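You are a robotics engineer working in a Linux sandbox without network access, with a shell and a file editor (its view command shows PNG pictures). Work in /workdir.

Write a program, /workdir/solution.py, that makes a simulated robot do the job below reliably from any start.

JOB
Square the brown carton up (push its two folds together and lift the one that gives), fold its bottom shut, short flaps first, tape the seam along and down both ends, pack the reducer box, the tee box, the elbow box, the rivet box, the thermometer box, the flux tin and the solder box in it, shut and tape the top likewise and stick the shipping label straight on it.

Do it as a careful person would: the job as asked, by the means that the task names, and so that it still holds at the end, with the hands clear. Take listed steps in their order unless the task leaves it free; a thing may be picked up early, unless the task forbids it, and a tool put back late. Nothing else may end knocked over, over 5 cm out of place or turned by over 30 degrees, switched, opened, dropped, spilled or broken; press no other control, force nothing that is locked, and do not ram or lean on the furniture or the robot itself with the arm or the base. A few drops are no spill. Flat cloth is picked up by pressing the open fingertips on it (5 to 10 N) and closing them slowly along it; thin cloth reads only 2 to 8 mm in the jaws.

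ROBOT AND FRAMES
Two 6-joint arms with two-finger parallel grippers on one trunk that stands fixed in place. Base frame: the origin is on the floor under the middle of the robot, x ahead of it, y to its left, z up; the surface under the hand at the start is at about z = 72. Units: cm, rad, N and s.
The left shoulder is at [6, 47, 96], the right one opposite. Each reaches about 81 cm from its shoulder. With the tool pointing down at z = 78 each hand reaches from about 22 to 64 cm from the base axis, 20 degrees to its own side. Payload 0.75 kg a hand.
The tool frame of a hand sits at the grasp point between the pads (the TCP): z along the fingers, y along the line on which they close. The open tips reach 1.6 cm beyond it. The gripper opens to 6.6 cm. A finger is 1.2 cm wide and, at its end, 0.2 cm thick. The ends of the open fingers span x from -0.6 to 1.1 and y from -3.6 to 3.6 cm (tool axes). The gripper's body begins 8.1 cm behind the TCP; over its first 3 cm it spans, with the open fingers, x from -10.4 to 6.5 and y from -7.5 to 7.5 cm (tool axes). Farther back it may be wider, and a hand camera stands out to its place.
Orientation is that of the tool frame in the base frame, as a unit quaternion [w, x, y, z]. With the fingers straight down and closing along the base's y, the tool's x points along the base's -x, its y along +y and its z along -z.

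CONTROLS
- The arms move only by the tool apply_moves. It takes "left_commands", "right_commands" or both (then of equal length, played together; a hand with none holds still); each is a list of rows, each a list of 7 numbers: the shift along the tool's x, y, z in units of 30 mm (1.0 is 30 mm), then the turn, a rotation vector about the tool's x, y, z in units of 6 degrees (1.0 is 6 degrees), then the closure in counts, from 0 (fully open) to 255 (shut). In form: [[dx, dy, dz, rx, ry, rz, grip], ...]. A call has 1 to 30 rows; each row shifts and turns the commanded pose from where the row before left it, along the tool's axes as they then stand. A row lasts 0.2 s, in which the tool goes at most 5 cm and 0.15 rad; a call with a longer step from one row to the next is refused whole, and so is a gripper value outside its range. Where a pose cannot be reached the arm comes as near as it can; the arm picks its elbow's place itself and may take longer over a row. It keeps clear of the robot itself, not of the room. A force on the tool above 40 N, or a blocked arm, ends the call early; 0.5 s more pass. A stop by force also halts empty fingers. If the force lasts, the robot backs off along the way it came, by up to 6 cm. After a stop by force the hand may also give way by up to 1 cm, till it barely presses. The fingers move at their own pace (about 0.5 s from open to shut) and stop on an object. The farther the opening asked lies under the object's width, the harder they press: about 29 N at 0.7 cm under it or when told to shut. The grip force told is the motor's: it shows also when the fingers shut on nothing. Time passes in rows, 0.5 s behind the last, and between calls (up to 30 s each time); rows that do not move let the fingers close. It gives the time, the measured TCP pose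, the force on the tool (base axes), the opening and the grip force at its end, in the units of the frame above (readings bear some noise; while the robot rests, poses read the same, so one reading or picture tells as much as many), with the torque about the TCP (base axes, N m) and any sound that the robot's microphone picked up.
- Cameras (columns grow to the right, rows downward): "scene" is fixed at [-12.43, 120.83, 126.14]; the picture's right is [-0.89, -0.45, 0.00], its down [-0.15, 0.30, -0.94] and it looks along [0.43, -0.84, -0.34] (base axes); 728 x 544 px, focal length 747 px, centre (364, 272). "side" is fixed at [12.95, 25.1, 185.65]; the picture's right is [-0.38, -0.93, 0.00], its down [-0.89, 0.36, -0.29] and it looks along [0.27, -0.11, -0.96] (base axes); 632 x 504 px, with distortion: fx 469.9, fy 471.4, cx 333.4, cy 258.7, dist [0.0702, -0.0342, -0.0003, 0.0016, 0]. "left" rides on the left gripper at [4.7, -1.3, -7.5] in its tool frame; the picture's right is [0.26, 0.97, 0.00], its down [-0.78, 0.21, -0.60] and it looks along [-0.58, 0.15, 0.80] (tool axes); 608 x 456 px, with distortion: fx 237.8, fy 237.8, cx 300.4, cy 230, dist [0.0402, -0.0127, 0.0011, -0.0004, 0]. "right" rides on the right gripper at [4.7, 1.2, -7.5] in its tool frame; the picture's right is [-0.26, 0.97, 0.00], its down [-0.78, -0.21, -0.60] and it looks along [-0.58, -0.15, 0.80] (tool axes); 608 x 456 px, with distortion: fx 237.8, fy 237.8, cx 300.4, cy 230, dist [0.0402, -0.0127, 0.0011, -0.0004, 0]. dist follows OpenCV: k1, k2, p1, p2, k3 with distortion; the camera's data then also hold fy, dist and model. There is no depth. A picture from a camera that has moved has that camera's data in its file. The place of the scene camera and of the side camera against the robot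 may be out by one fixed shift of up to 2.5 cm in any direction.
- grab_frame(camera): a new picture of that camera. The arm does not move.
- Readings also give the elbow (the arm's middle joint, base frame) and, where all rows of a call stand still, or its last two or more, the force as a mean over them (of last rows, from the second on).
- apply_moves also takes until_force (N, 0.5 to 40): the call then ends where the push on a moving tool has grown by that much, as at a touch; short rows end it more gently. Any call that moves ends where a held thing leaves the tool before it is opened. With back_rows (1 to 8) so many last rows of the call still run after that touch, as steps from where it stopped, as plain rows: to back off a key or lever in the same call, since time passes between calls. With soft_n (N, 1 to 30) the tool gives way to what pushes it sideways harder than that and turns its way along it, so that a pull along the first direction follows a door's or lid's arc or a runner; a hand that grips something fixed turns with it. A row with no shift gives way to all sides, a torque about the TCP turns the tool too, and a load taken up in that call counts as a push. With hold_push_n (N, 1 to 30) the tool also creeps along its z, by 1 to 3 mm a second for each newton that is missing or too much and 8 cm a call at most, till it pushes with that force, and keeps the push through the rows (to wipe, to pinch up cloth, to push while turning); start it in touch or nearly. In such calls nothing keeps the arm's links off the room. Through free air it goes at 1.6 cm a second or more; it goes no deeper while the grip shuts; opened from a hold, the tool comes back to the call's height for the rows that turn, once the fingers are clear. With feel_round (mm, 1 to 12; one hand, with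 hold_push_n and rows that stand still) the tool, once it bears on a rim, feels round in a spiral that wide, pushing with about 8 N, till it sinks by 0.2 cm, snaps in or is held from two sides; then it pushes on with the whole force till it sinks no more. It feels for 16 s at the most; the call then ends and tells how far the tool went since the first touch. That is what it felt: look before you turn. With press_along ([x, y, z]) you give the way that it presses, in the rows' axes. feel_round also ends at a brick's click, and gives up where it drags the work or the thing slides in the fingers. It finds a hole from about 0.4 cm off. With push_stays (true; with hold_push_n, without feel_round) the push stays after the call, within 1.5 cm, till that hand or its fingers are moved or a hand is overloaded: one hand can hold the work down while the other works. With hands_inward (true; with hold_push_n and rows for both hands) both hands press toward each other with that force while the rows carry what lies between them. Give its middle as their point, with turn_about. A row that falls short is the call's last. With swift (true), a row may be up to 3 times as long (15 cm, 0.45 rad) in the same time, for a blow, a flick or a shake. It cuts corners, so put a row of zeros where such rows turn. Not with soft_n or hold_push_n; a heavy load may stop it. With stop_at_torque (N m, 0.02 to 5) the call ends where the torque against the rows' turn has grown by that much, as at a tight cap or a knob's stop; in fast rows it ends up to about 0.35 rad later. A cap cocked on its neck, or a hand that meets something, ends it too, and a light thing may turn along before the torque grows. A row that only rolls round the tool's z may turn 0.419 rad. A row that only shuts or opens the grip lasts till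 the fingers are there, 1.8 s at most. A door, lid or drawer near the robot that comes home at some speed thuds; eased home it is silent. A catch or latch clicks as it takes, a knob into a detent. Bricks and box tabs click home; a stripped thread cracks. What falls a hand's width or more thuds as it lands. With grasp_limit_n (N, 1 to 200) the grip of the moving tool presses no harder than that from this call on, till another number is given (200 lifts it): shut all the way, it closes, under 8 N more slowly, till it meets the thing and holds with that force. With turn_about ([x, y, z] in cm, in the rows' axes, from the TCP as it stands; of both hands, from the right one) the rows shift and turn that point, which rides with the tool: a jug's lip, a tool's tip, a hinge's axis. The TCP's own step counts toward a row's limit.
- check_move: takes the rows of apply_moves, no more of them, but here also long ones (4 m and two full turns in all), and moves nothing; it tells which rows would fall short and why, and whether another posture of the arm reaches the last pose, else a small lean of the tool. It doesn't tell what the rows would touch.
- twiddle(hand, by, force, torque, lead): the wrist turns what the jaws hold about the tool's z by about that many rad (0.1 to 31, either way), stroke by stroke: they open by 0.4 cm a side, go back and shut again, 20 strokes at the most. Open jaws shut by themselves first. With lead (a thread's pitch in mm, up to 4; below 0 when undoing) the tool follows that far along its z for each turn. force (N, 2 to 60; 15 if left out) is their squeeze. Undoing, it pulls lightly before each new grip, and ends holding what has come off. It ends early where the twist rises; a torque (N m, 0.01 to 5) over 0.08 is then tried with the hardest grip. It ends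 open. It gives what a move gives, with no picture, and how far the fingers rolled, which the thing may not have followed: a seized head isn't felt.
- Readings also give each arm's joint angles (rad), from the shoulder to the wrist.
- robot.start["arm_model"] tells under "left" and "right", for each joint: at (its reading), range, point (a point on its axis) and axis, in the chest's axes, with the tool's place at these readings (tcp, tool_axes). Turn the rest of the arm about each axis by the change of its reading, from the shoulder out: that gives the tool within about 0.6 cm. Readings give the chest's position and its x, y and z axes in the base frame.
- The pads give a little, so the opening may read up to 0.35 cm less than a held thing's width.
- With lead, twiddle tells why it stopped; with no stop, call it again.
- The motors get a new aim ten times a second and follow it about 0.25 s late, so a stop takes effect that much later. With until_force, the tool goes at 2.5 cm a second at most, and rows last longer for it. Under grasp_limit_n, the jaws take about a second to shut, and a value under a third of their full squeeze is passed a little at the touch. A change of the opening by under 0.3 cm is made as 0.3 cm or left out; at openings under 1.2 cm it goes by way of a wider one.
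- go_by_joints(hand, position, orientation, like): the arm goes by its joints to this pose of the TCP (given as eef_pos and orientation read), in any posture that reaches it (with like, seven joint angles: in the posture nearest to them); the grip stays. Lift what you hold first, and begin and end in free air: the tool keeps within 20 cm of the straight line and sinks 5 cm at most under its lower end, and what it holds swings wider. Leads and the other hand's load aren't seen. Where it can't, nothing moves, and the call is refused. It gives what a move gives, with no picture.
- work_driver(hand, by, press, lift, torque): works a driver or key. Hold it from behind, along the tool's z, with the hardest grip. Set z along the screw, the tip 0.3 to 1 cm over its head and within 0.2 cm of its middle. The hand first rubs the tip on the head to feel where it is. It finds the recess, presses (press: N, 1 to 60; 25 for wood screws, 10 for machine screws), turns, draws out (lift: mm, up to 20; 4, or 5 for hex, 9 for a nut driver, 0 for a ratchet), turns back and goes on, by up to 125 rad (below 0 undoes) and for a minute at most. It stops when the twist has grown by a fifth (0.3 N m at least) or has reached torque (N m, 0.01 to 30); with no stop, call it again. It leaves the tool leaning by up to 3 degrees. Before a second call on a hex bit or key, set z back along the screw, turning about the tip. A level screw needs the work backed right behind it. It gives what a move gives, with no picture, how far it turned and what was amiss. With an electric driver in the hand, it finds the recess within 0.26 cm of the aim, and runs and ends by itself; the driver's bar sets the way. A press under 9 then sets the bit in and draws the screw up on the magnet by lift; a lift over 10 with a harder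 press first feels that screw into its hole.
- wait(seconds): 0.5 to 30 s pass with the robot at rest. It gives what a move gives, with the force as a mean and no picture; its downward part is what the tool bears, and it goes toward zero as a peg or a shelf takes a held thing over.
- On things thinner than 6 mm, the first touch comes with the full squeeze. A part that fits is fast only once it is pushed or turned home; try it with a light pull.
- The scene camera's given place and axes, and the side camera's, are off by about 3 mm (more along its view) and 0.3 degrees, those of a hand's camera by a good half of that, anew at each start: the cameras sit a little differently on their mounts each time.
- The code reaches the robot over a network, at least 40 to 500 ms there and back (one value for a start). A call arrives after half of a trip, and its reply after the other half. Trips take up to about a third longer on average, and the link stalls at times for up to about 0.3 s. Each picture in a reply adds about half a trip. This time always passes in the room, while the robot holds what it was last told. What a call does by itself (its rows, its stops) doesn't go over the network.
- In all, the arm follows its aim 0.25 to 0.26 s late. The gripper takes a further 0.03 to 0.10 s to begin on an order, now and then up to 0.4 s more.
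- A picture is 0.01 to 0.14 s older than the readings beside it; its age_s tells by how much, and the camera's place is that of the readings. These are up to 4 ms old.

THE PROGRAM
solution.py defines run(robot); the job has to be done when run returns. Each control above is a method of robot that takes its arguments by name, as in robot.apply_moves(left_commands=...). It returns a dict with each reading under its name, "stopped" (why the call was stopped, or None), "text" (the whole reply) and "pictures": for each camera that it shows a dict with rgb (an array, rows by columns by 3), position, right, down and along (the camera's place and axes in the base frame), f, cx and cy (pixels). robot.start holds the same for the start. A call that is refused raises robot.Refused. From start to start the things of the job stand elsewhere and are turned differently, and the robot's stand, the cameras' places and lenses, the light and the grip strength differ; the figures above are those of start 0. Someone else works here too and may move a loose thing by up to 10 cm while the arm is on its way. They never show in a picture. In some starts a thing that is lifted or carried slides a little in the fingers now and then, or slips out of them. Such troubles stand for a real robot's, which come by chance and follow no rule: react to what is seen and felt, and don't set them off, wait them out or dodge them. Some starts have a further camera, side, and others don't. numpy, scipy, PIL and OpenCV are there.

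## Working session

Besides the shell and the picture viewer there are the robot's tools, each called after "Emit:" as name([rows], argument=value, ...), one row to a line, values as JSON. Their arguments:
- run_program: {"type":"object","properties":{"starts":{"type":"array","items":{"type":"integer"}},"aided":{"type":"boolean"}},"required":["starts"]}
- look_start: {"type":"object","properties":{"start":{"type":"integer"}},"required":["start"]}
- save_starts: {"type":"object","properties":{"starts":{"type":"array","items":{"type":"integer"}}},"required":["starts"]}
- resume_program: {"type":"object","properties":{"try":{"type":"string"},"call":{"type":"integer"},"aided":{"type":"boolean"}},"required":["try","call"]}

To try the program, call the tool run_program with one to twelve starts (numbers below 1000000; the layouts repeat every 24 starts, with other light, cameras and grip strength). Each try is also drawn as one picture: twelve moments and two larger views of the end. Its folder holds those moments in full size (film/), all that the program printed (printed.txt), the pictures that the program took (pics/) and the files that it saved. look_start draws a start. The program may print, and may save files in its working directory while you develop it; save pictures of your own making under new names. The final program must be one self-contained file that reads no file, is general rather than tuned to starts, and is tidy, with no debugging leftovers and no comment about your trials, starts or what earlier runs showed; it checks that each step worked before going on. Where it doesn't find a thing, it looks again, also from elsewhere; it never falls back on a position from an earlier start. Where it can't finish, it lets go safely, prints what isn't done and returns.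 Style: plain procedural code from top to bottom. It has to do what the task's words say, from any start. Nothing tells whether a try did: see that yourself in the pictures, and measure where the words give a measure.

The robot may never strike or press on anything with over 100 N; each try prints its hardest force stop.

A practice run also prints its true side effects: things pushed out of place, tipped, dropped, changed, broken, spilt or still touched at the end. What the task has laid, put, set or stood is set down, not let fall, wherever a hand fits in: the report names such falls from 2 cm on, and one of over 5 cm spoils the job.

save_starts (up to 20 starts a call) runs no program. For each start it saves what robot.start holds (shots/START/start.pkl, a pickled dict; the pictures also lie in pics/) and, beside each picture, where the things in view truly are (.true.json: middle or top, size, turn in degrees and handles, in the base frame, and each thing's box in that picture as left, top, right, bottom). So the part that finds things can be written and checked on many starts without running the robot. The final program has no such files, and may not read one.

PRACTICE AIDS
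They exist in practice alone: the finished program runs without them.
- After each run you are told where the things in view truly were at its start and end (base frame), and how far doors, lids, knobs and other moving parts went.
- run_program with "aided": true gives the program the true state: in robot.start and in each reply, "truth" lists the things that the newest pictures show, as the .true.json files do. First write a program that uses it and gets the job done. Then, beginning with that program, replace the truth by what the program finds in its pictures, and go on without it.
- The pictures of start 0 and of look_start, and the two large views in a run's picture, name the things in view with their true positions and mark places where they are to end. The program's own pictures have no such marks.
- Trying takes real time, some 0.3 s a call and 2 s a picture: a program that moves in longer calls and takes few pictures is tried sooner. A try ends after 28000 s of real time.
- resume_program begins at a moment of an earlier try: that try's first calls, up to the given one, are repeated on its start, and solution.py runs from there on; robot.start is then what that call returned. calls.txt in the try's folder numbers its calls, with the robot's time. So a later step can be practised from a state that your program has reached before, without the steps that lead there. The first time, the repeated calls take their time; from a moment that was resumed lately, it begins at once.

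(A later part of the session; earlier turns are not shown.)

View /tmp/m.png

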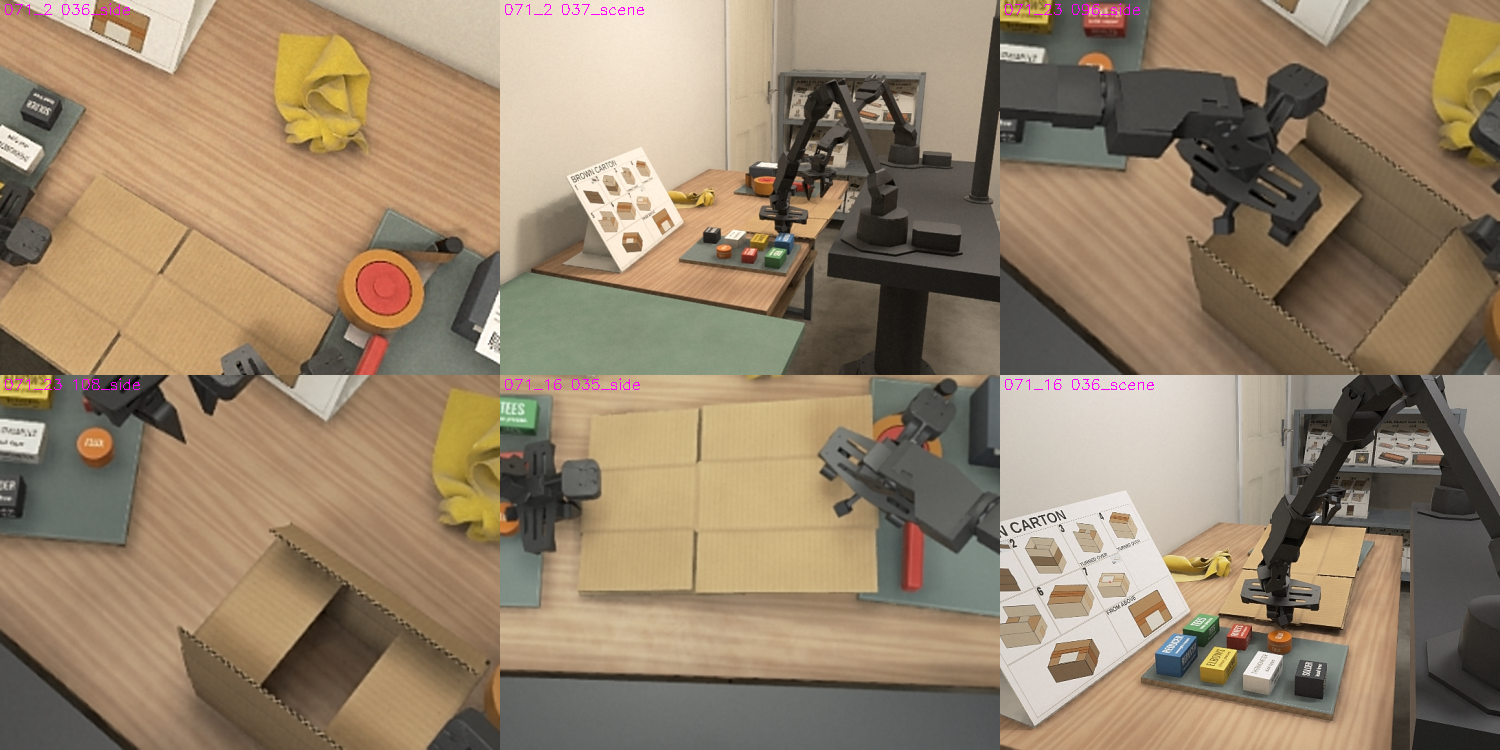

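```bash
cd /workdir/runs; cut -c1-200 071_start16/log.txt | sed -n '/CHECKPOINT 4/,$p' | grep -v "park" | head -75
```

```text
CHECKPOINT 4 fold the near bottom flap call 148 cpu 45
[150 336] turn_for_taping:1589 r p[26.5 -12.4 103.1] d[0.1 -0.1 -0.1] a0 F[-0 2 3] o4.98
[151] SEEN turn_for_taping:1590 [34.7 -4.3 93.2] [85 85 42 0] 0.53 moved [0 0 0] err [-0.3 -0.1 -0.8] z 85.6 back b=43 left b=84 left wall=88 right b=89
[152 338] turn_for_taping:1591 r p[26.5 -12.4 95.2] d[0.1 -0.1 0.1] a1 F[1 0 2] o4.98
[153 339] turn_for_taping:1592 r p[26.5 -12.5 95 ] d[0 -0.1 -0.1] a0 F[-3 -4 -1] o0.26
[154 343] turn_for_taping:1594 r p[41.2 -9.6 94.8] d[-0 -0.3 -0.3] a1 F[-2 -2 1] o0.26
[155 345] fold_near_flap:1607 l p[42.1 9 100.2] d[0.2 0.2 -0.1] a0 F[-7 5 -3] o6.59
[156] SEEN fold_near_flap:1608 [38.6 1.6 149.4] [85 85 42 0] 0.46 moved [-0.4 -0.4 -0.6] err [-0.2 0 -1.6] z 85.6 back b=43 left b=84 right b=89
[157 349] fold_near_flap:1609 l p[41.4 7.8 91.3] d[0.5 0.4 -0.1] a0 F[-6 8 12] o6.59
[158 350] fold_near_flap:1613 r p[41.3 -9.7 94.7] d[0.1 -0.4 -0.4] a1 F[-7 -7 -3] o4.05
[159 351] fold_near_flap:1614 r p[43.5 -10.8 102.5] d[-0.1 -0.2 -0.1] a0 F[-8 -8 -3] o4.05
[160 355] fold_near_flap:1615 r p[31 -10.9 101.5] d[-0.3 -0.1 0.2] a0 F[-0 1 2] o0.00
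[161 356] fold_near_flap:1616 r p[32.5 -8.8 98.3] d[0.1 0.1 0.3] a0 F[-3 -4 -0] o0.00
[162 361] fold_near_flap:1617 r p[37.1 -1.1 92.6] d[0.1 -0.1 0.7] a0 F[-7 -12 16] o0.00
[163 364] fold_near_flap:1618 r p[30.1 -12.7 109.8] d[-0 0 -0.1] a0 F[1 1 -5] o0.00 l p[36.1 19.8 102.2] d[-0.1 -0.3 -0.1] a0 F[6 -4 1] o6.59
[164] SEEN fold_near_flap:1620 [38.9 1.2 150 ] [85 85 52 46] 0.61 moved [0.2 -0.4 0.6] err [-0.2 -0.2 -1 ] z 85.6 back b=53 front b=46 left b=89 left wall=88 right b=89
CHECKPOINT 5 tape the bottom seam call 163 cpu 46
swing 0 0.24
MARGIN right 0.07 [0.5 0.3 1.9 -2.9 -0.8 0.4] [-0 0.2 1.4 -2.9 -1.5 -1.7] [1.6 0.6 1.9 0.8 -0.4 1.1]
[165 370] take_gun:1728 r p[40.3 -25.6 91.7] d[0 0.1 0.2] a0 F[0 0 2] o0.00
[166 371] take_gun:1728 r p[40 -26.1 85.3] d[-0.4 -0.3 -0.3] a1 F[1 1 2] o5.47
found gun [46.5 -22.5 -6 ] 0.8 0.61
gun err [-0.6 0.2 -1 ]
[169 373] take_gun:1736 r p[40.3 -24.7 79.6] d[-0.1 -0.2 -0 ] a0 F[-1 -0 2] o5.47
[170 374] take_gun:1737 r p[40.6 -23.4 75.9] d[0.1 0.3 0.2] a0 F[-4 -3 3] o5.47
[171 376] take_gun:1738 r p[40.5 -23.3 75.8] d[-0 0.4 0.1] a0 F[-1 -0 1] o5.47
[172 377] take_gun:1738 r p[40.5 -23.7 75.7] d[0 0 -0] a0 F[2 1 2] o5.47
[173 378] take_gun:1739 r p[40.5 -23.7 75.6] d[0 0.1 -0.1] a0 F[3 0 7] o2.26
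[174 384] take_gun:1742 r p[47.1 -27.4 99.4] d[0.1 -0.2 -0.3] a3 F[-1 -0 -9] o2.21
[175 387] take_gun:1743 r p[58.3 -9.7 113.5] d[-0.2 0 -0.4] a1 F[-9 -4 -5] o2.21
[176 389] run_tape:1828 l p[31.7 5.2 100.4] d[-0.1 -0.1 0.4] a0 F[-0 -0 3] o6.59
[177] SEEN run_tape:1829 [38.9 1.4 149 ] [85 85 52 46] 0.40 moved [0 0.1 -1 ] err [-0.3 -0.1 -2 ] z 85.6 back b=53 front b=46 left b=89 left wall=88 right b=89
[178 391] run_tape:1830 l p[31.7 5.5 99.3] d[-0.1 -0.1 0.2] a0 F[1 -3 3] o6.59
[179 394] run_tape:1831 l p[31.7 5.5 92.5] d[-0.1 -0.1 -0.1] a1 F[-2 0 29] o6.53
[180] SEEN run_tape:1833 [38.8 1.3 148.6] [90 90 90 90] 0.57 moved [-0.1 -0.1 -0.4] err [-0.3 0 -1.4] z 85.6 back b=90 front b=89 left b=90 left wall=88
[181 396] start_tape:1790 r p[58.3 -10.1 110.8] d[0.4 -0.1 -1.4] a2 F[9 4 -6] o2.21
roller (-15.5, 2.5, 100) [-15.6 0.1 1.2] lead [0.1 -0.1 1 ]
[182] GRIP true centre [6.3 -1.9 -0.5] pivot 0 seen centre [5.9 -1.6 0.7] x [2.1 2.4 0.1 1.3]
TRUE roller [-15 0.8 0.9] model [-14.8 -0.4 1.5]
sight seam -0.3 roller 0.8 model [-14.8 -0.4 1.5] match 1 26
[184 398] start_tape:1793 r p[57.3 -11 107.7] d[0.1 -0.1 -0.1] a1 F[1 1 -2] o2.21
roller (-15.5, -3, 100) [-15.5 -0.1 -2 ] lead [0.1 -0.1 0.2]
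[185 401] start_tape:1795 r p[55 -9.1 106 ] d[-0.5 0.8 -1.1] a3 F[7 1 -8] o2.22
roller (-13.5, -3, 100, 7) [-11.5 -0.3 -3.4] lead [0.1 0.2 0.6]
[186 402] press_tape_on:1784 r p[54.7 -8.8 106.3] d[-0.7 1.3 -1.1] a5 F[12 3 -7] o2.29
roller (-13.5, -3, 100, 8.5) [-10.6 -0.4 -2.9] lead [0.1 0.5 0.6]
[187 404] press_tape_on:1784 r p[54.4 -8.9 107.6] d[-0.9 1.5 -1 ] a5 F[7 0 -9] o2.30
roller (-13.5, -1.8, 100, 8.5) [-10.4 -0.1 -1.6] lead [0.1 0.6 0.6]
[188 405] press_tape_on:1784 r p[54.1 -8.9 107.3] d[-1.1 1.5 -0 ] a6 F[4 -2 -0] o2.37 heard: rip
roller (-13.5, -3, 100, 10) [-9.8 -0.3 -1.7] lead [0.1 0.8 0.6]
[189 407] start_tape:1798 r p[54 -8.9 107.8] d[-1.1 1.8 -1.1] a6 F[2 0 -11] o2.37
roller (-13.5, -1.5, 100, 7) [-9.8 0.2 -1.3] lead [0.1 0.7 0.4]
[190 408] start_tape:1799 r p[54.2 -8.8 109.1] d[-0.9 1.7 -1.1] a6 F[4 1 -10] o2.37
roller (-13.5, 0, 100, 7) [-9.8 -0 0.1] lead [0.1 0.7 0.3]
[191 411] start_tape:1800 r p[52.1 -8.2 111.9] d[0 0.5 -0.9] a3 F[8 5 -6] o2.22
roller (-12.6, 1.9, 92, 2) [-11.3 0.5 1.6] lead [0.1 0.3 0.6]
[192] GRIP true centre [6.6 -2.5 -0.4] pivot -3 seen centre [5.9 -2.2 1.6] x [-5.7 -4.4 0.2 1.4]
TRUE roller [-13.1 0.8 0.4] model [-13.7 -2.4 1.1]
[193 413] start_tape:1805 r p[50.2 -7 113.1] d[0.2 0.1 -0.9] a1 F[2 1 -8] o2.18
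roller (-11.8, 2.3, 87) [-11.5 0.4 2 ] lead [-0.2 -0 0.8]
sight seam 1.0 roller 2.5 model [-11.5 0.4 2 ] match 10 34
[195 414] start_tape:1808 r p[50.4 -6.9 113.8] d[0 0.1 -0.5] a1 F[-5 -4 -4] o2.18
roller (-11.8, 2.3, 87) [-11.7 0 2.7] lead [-0.2 -0 0.5]
[196 416] run_tape:1835 r p[49.6 -6.5 113 ] d[0.2 -0.2 -0.1] a1 F[5 2 10] o2.18
roller (-11.3, 1.35, 85, 1, -13) [-11.5 0.1 1.8] lead [-0.2 -0.1 0.5]
[197 418] run_tape:1837 r p[45.7 -4 113 ] d[-0.1 0 -0.1] a2 F[5 3 8] o2.18
roller (-7, 1.35, 85, 2, -13) [-6.5 0 1.8] lead [-0.7 -0.2 0.5]
[198 420] run_tape:1837 r p[42.8 -2.2 112.9] d[0.1 -0 -0.2] a2 F[5 3 9] o2.18 heard: snap
roller (-3, 1.35, 85, 2, -13) [-2.9 -0.1 1.8] lead [-0.7 -0.1 0.5]
[199 424] run_tape:1838 l p[36.6 16.2 96.7] d[0.1 0.2 -0.3] a0 F[6 -5 -1] o6.59
[200 426] run_tape:1840 r p[37.6 0.9 113 ] d[-0.1 -0 -0.1] a2 F[4 3 9] o2.18
roller (3, 1.35, 85, 2, -13) [3.2 0.1 1.9] lead [-0.9 -0.2 0.5]
[201 428] run_tape:1840 r p[32.2 4.4 113.1] d[-0.1 0.2 0 ] a3 F[0 -4 8] o2.18
roller (9.5, 1.35, 85, 2, -13) [10 -0.1 2 ] lead [-1.3 -0.1 0.5]
[202 430] run_tape:1841 l p[44.3 6.3 95.2] d[-0.1 0.3 -0.5] a1 F[-6 4 -1] o3.01
```

```bash
cd /workdir; wc -l dev/src/*; ls runs | tail -12
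```

```text
   123 dev/src/10_geometry.py
    82 dev/src/20_arm.py
   280 dev/src/30_motion.py
   204 dev/src/40_vision.py
   193 dev/src/50_survey.py
   152 dev/src/55_things.py
   149 dev/src/60_table.py
   434 dev/src/70_carton.py
   246 dev/src/80_tape.py
   144 dev/src/85_pack.py
    89 dev/src/90_label.py
    72 dev/src/95_run.py
  2168 total
068_start16
068_start2
068_start8
069_start8
070_start15
070_start16
070_start2
070_start8
071_start16
071_start2
071_start23
071_start8
```

```bash
cd /workdir; cat dev/src/10_*.py dev/src/30_*.py
```

```text
"""Squares up a flat carton, tapes its bottom, packs it, tapes its top and labels it.

Lengths are in cm, forces in N, joint angles in rad and all other angles in degrees.
"""
import itertools
import re
from collections import namedtuple
from contextlib import suppress
from functools import partial
from types import SimpleNamespace

import cv2
import numpy as np
from scipy.optimize import minimize
from scipy.spatial.transform import Rotation


class Trouble(Exception):
    """A step has not done what it should."""


S = SimpleNamespace()  # the robot and all that is known about it and the table
HANDS = ("left", "right")
TABLE = 72.0
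X, Y, Z = np.eye(3)
CORNERS = np.array(list(itertools.product((-1.0, 1.0), repeat=3)))


def check(condition, complaint):
    if not condition:
        raise Trouble(complaint)


# ---------------------------------------------------------------- geometry

def vec(*values):
    return np.array(values, float)


def norm(v):
    return float(np.linalg.norm(v))


def unit(v):
    return np.asarray(v, float) / norm(v)


def cos(degrees):
    return np.cos(np.radians(degrees))


def sin(degrees):
    return np.sin(np.radians(degrees))


def wrap(degrees, period=360):
    return (degrees + period / 2) % period - period / 2


def heading(azimuth):
    return vec(cos(azimuth), sin(azimuth), 0)


def azimuth_of(v):
    return float(np.degrees(np.arctan2(v[1], v[0])))


def rotation(rotvec):
    return Rotation.from_rotvec(rotvec).as_matrix()


def rotvec_of(R):
    return Rotation.from_matrix(R).as_rotvec()


def turn(axis, degrees):
    return rotation(np.radians(degrees) * axis)


def frame(z, y):
    """Axes with the given z, and with y as near as can be to the given y."""
    z = unit(z)
    y = unit(y - z * (y @ z))
    return np.column_stack([np.cross(y, z), y, z])


def grid(*axes):
    return np.stack(np.meshgrid(*axes, indexing="ij"), -1).reshape(-1, len(axes))


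def span(reach, step):
    """Evenly spaced values from -reach to reach, with 0 among them."""
    count = int(round(reach / step))
    return step * np.arange(-count, count + 1)


def placed(points, pose):
    """Points of a thing that stands at pose = (x, y, yaw)."""
    return np.asarray(points, float) @ turn(Z, pose[2]).T + vec(pose[0], pose[1], 0)


def gap_to_block(points, low, high):
    """Distances of points from a block with these corners; negative inside it."""
    beyond = np.maximum(np.asarray(low) - points, points - np.asarray(high))
    return np.linalg.norm(np.maximum(beyond, 0), axis=-1) + np.minimum(beyond.max(-1), 0)


def least_squares(residuals, x, middle, sigma, scale, rounds=3):
    """Robust Gauss-Newton fit of x, which beforehand is known to be middle +- sigma."""
    for _ in range(rounds):
        r = residuals(x)
        J = np.column_stack([(residuals(x + step) - r) * 1e3 for step in np.diag(sigma) * 1e-3])
        weighted = J.T / (1 + (r / scale) ** 2) / 4
        x = x - sigma * np.linalg.solve(weighted @ J + np.eye(len(x)), weighted @ r + (x - middle) / sigma)
    return x


def climb(score, x, steps):
    """The x near the given one with the highest score."""
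    for share in (1, -0.5):
        simplex = np.vstack([x, x + share * np.diag(steps)])
        x = minimize(lambda x: -score(x), x, method="Nelder-Mead", options=dict(initial_simplex=simplex, maxfev=150)).x
    return x

# ---------------------------------------------------------------- poses to aim at

Aim = namedtuple("Aim", "p R opening push", defaults=(None, np.zeros(6)))  # push: force (N) and torque (N m)
NO_FORCE = np.zeros(3)


def leaning(azimuth, tilt, roll=0):
    """The tool leaning from straight down toward an azimuth; unrolled, its camera is on the trailing side."""
    return turn(Z, azimuth) @ turn(Y, -tilt) @ DOWNWARD @ turn(Z, roll)


def tips_at(point, R, opening=None, force=NO_FORCE):
    return Aim(point - 1.6 * R[:, 2], R, opening, np.r_[force, NO_FORCE])


def corner_at(point, R, opening=None, force=NO_FORCE):
    """Aims the fingertips' corners that lie away from the camera."""
    return tips_at(point + 0.6 * R[:, 0], R, opening, force)


def shifted(aim, shift):
    return Aim(aim.p + shift, aim.R, aim.opening)


def backed(aim, distance):
    return shifted(aim, -distance * aim.R[:, 2])


def measured(hand):
    return Aim(*tool_pose(hand, true_joints(hand)))


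def aimed(hand):
    arm = S.arm[hand]
    return Aim(*tool_pose(hand, arm.q), arm.opening, arm.push)


def true_joints(hand):
    return joints_in(S.reply, hand) + joint_offsets(hand, S.errors[hand])


def opening_of(hand):
    return S.reply[hand + "_opening"]


# ---------------------------------------------------------------- keeping clear

HAND_PARTS = {hand: [((-2.5, -7.5, -10.7), (2.5, 7.5, -8.1)), ((-2.8, -3, -22), (2.8, 3, -10.5)),
                     ((-10.8, -2.4, -13.8), (-2.5, 2.4, -10.2)),
                     ((4.2, 1.25 * m - 1.2, -9.4), (6.6, 1.25 * m + 1.2, -6.8))] for hand, m in MIRROR.items()}


def block_points(low, high):
    """Points along the edges of a block."""
    axes = [np.linspace(a, b, int((b - a) / 2) + 2) for a, b in zip(low, high)]
    points = grid(*axes)
    return points[((points == low) | (points == high)).sum(1) >= 2]


BODY_POINTS = {hand: np.vstack([block_points(*part) for part in parts]) for hand, parts in HAND_PARTS.items()}


def finger_points(opening):
    a, b, outer, s = grid([-1, 1], [-1, 1], [0, 1], [0, 1, 2, 3, 4, 5, 6, 8]).T
    stout = np.minimum(s, 6)
    return np.column_stack([a * (0.6 + 0.36 * stout), b * (opening / 2 + outer * (0.2 + 0.4 * stout)), 1.6 - s])


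def hand_points(hand, opening, load=None):
    """Points on a hand and on the blocks that it carries, in the tool's axes."""
    load = S.arm[hand].load if load is None else load
    return np.vstack([finger_points(opening), BODY_POINTS[hand]] + [block_points(*part) for part in load])


def hand_blocks(hand, aim):
    wide = S.arm[hand].opening / 2
    fingers = [((-1.4, -wide - 1, -1.5), (1.4, wide + 1, 1.6)), ((-2.6, -wide - 2.4, -8), (2.6, wide + 2.4, -1.5))]
    return [(aim.p, aim.R, low, high) for low, high in HAND_PARTS[hand] + fingers + S.arm[hand].load]


def gaps(points, blocks):
    """The distance of each point from the nearest block, given as origin, axes and two corners."""
    return np.min([gap_to_block((points - origin) @ R, low, high) for origin, R, low, high in blocks], 0)


def room(points, aims, blocks):
    """The least distance from the blocks of points that ride with the tool, at each of these poses."""
    return gaps(np.array([aim[0] + points @ aim[1].T for aim in aims]), blocks).min(1)


# ---------------------------------------------------------------- moving

Row = namedtuple("Row", "q opening push")


def adopt(hand):
    """Takes the pose in which the arm stands as the commanded one, as the robot does after a stop."""
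    arm = S.arm[hand]
    arm.q, arm.sent = true_joints(hand), tool_pose(hand, joints_in(S.reply, hand))
    arm.push, arm.way, arm.bias = np.zeros((3, 6))


def as_read(hand, q):
    return np.clip(q - joint_offsets(hand, S.errors[hand]) - S.arm[hand].bias, LOWEST + 0.004, HIGHEST - 0.004)


def command(hand, row):
    """The robot's row for these joint angles, led by what friction, weight and the push take away."""
    arm = S.arm[hand]
    arm.way = np.clip(arm.way + (row.q - arm.q) / 0.002, -1, 1)
    arm.q, arm.opening, arm.push = row
    weight = norm(wrist_of(hand, *tool_pose(hand, row.q))[:2]) / 9.5
    lead = np.radians(vec(0.12, 0.15 + 0.09 * weight, 0.47, 0.2, 0.25, 0.12) * arm.way - vec(0, 0.1 * weight, 0, 0, 0, 0))
    if row.push.any():
        lead += GIVE * (jacobian(hand, row.q).T @ row.push)
    (p0, R0), (p, R) = arm.sent, tool_pose(hand, as_read(hand, row.q + lead))
    shift, spin = (p - p0) @ R0, rotvec_of(R0.T @ R)
    shift *= 4.95 / max(norm(shift), 4.95)
    spin *= 0.149 / max(norm(spin), 0.149)
    arm.sent = p0 + R0 @ shift, R0 @ rotation(spin)
    return [*map(float, shift / 3), *map(float, np.degrees(spin) / 6), float(np.clip(255 * (1 - row.opening / OPEN), 0, 255))]


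def play(rows, free=False):
    """Plays each hand's rows. Where they end in free air, the arm's error there is learnt."""
    count = max(map(len, rows.values()))
    audit(rows)  #D
    for first in range(0, count, 30):
        commands = {hand + "_commands": [command(hand, own[min(i, len(own) - 1)]) for i in range(first, min(first + 30, count))]
                    for hand, own in rows.items()}
        S.reply = S.robot.apply_moves(**commands)
        S.heard += re.findall(r"\w+", S.reply["text"].partition("heard:")[2].partition("\n")[0])
        report(rows)  #D
        for hand in HANDS:
            if S.reply["stopped"] or (hand in rows and hand + " hand out of reach" in S.reply["text"]):
                adopt(hand)
        check(not S.reply["stopped"], S.reply["stopped"])
    for hand in rows if free else ():
        S.arm[hand].bias += np.clip(true_joints(hand) - S.arm[hand].q, -0.03, 0.03) * vec(0.6, 0.6, 0.6, 0.2, 0.6, 0.2)


def straight_rows(hand, q, start, aim, count):
    spin = rotvec_of(start.R.T @ aim.R)
    rows = []
    for share in np.arange(1, count + 1) / count:
        q = posture_near(hand, start.p + share * (aim.p - start.p), start.R @ rotation(share * spin), q)
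        rows.append(Row(q, start.opening if aim.opening is None else aim.opening, start.push + share * (aim.push - start.push)))
    return rows


def rows_needed(start, aim, step, spin=0.125):
    steps = norm(aim.p - start.p) / step, norm(rotvec_of(start.R.T @ aim.R)) / spin, norm(aim.push - start.push) / 3
    return int(max(steps) + 0.999) or 1


def move(step=4.0, spin=0.125, rest=0, free=False, **ways):
    """Moves one hand or both, in step, along straight lines through their lists of aims."""
    ways = {hand: way if isinstance(way, list) else [way] for hand, way in ways.items()}
    rows = {hand: [Row(S.arm[hand].q, S.arm[hand].opening, S.arm[hand].push)] for hand in ways}
    for i in range(max(map(len, ways.values()))):
        legs = {hand: (Aim(*tool_pose(hand, rows[hand][-1].q), *rows[hand][-1][1:]), way[min(i, len(way) - 1)])
                for hand, way in ways.items()}
        count = max(rows_needed(*leg, step, spin) for leg in legs.values())
        for hand, leg in legs.items():
            rows[hand] += straight_rows(hand, rows[hand][-1].q, *leg, count)
    play({hand: own[1:] + own[-1:] * rest for hand, own in rows.items()}, free)


def set_fingers(hand, opening):
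    arm = S.arm[hand]
    play({hand: [Row(arm.q, opening, arm.push)] * 4})


def settle(*hands):
    """Brings hands in free air closer to their aims."""
    for _ in range(2):
        astray = [hand for hand in hands if norm(measured(hand).p - aimed(hand).p) > 0.2]
        for hand in astray:
            lag = S.arm[hand].q - true_joints(hand)
            S.arm[hand].way = np.where(np.abs(lag) > 0.002, np.sign(lag), S.arm[hand].way)
        if astray:
            play({hand: [Row(S.arm[hand].q, S.arm[hand].opening, S.arm[hand].push)] * 2 for hand in astray}, True)


def joint_paths(hand, aims):
    """For both postures of the wrist: the room (rad) to joint limits, stretched elbow and wrist, and the path."""
    paths = []
    for q in postures(hand, aims[0].p, aims[0].R):
        path = [q]
        for start, aim in zip(aims, aims[1:]):
            path += [row.q for row in straight_rows(hand, path[-1], start, aim, rows_needed(start, aim, 5, 0.25))]
        read = np.array(path) - joint_offsets(hand, S.errors[hand])
        margins = read - LOWEST, HIGHEST - read, read[:, 2] - ELBOW_BEND, np.abs(read[:, 4])
        paths.append((min(margin.min() for margin in margins), np.array(path)))
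    return paths


def effort(hand, q):
    """How much it takes to get to these joint angles."""
    return np.abs(q - S.arm[hand].q).sum() + 3 * (q[4] * S.arm[hand].q[4] < 0)


def posture_for(hand, aims):
    """Joint angles for the first of the aims from which the arm can follow the others."""
    margin, path = max(joint_paths(hand, aims), key=lambda choice: min(choice[0], 0.25) - 0.005 * effort(hand, choice[1][0]))
    if margin < 0.12: note("   MARGIN", hand, round(margin, 2), path[0], path.min(0), path.max(0))  #D
    return path[0]


def ease(hand, aims):
    """How much room (rad), up to what is ample, the joints have along these aims."""
    return min(0.4, max(margin for margin, _ in joint_paths(hand, aims)))


def joint_rows(hand, start, goal):
    poses = [Aim(*tool_pose(hand, q)) for q in np.linspace(start, goal, 11)]
    speed = max(max(norm(b.p - a.p) / 4.2, norm(rotvec_of(a.R.T @ b.R)) / 0.13) for a, b in zip(poses, poses[1:]))
    return list(np.linspace(start, goal, int(max(10 * speed, np.abs(goal - start).max() / 0.16)) + 2)[1:])


def detour(hand, q, shift):
    """Joint angles along a straight line from q."""
    start = Aim(*tool_pose(hand, q))
    return [q] + [row.q for row in straight_rows(hand, q, start, shifted(start, shift), int(norm(shift) / 4) + 1)]


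def clear_route(hand, goal, opening):
    """A way out, across and in to these joint angles that keeps the hand clear of everything."""
    other = HANDS[hand == "left"]
    blocks = obstacles() + hand_blocks(other, aimed(other))
    points = hand_points(hand, max(opening, S.arm[hand].opening))
    aside = -MIRROR[hand] * Y
    shifts = [0 * Z, 6 * Z, 12 * Z, 6 * Z + 10 * aside, 19 * Z, 14 * Z + 18 * aside]
    wanted = min(3.0, room(points, [tool_pose(hand, q) for q in (S.arm[hand].q, goal)], blocks).min() - 0.2)
    best = (-np.inf, [], [goal], [])
    for out, back in sorted(itertools.product(shifts, shifts), key=lambda pair: norm(pair[0]) + norm(pair[1])):
        leaving, coming = detour(hand, S.arm[hand].q, out), detour(hand, goal, back)[::-1]
        between = joint_rows(hand, leaving[-1], coming[0])
        if min(np.min(np.array(leaving + coming) - LOWEST), np.min(HIGHEST - np.array(leaving + coming))) < -0.1:
            continue
        ends = room(points, [tool_pose(hand, q) for q in leaving + coming], blocks).min() - wanted
        middle = room(points, [tool_pose(hand, q) for q in between], blocks)
        share = np.linspace(0, 1, len(middle))
        score = min(ends, (middle - np.minimum(3.0, wanted + 1.0 * len(middle) * np.minimum(share, 1 - share))).min())
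        if score > best[0]:
            best = (score, leaving[1:] if out.any() else [], between, coming[1:] if back.any() else [])
        if score >= 0:
            break
    if best[0] < 0: note("   ROUTE", hand, round(best[0], 1), round(wanted, 1))  #D
    check(best[0] > -3, f"the {hand} hand finds no clear way")
    return best[1:]


def flip_wrist(hand, q):
    """Goes by joints to the wrist's other posture, which rows cannot reach."""
    arm = S.arm[hand]
    read = as_read(hand, q)
    p, R = tool_pose(hand, read)
    S.reply = S.robot.go_by_joints(hand=hand, position=p.tolist(), like=np.insert(read, 2, 0).tolist(),
                                   orientation=np.roll(Rotation.from_matrix(R).as_quat(), 1).tolist())
    arm.q, arm.sent = q, (p, R)
    report([hand])  #D
    if S.reply["stopped"]:
        adopt(hand)
    check(not S.reply["stopped"], S.reply["stopped"])


def travel(hand, *aims, goal=None):
    """Takes a hand through free air to the first aim, in a posture that also suits the later ones."""
    goal = posture_for(hand, aims) if goal is None else goal
    opening = S.arm[hand].opening if aims[0].opening is None else aims[0].opening
    leaving, between, coming = clear_route(hand, goal, opening)
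    rows = [Row(q, S.arm[hand].opening, aims[0].push) for q in leaving]
    if goal[4] * S.arm[hand].q[4] < 0:
        if rows:
            play({hand: rows})
        flip_wrist(hand, between[-1])
        rows, between = [], between[-1:]
    play({hand: rows + [Row(q, opening, aims[0].push) for q in between + coming]}, True)
```

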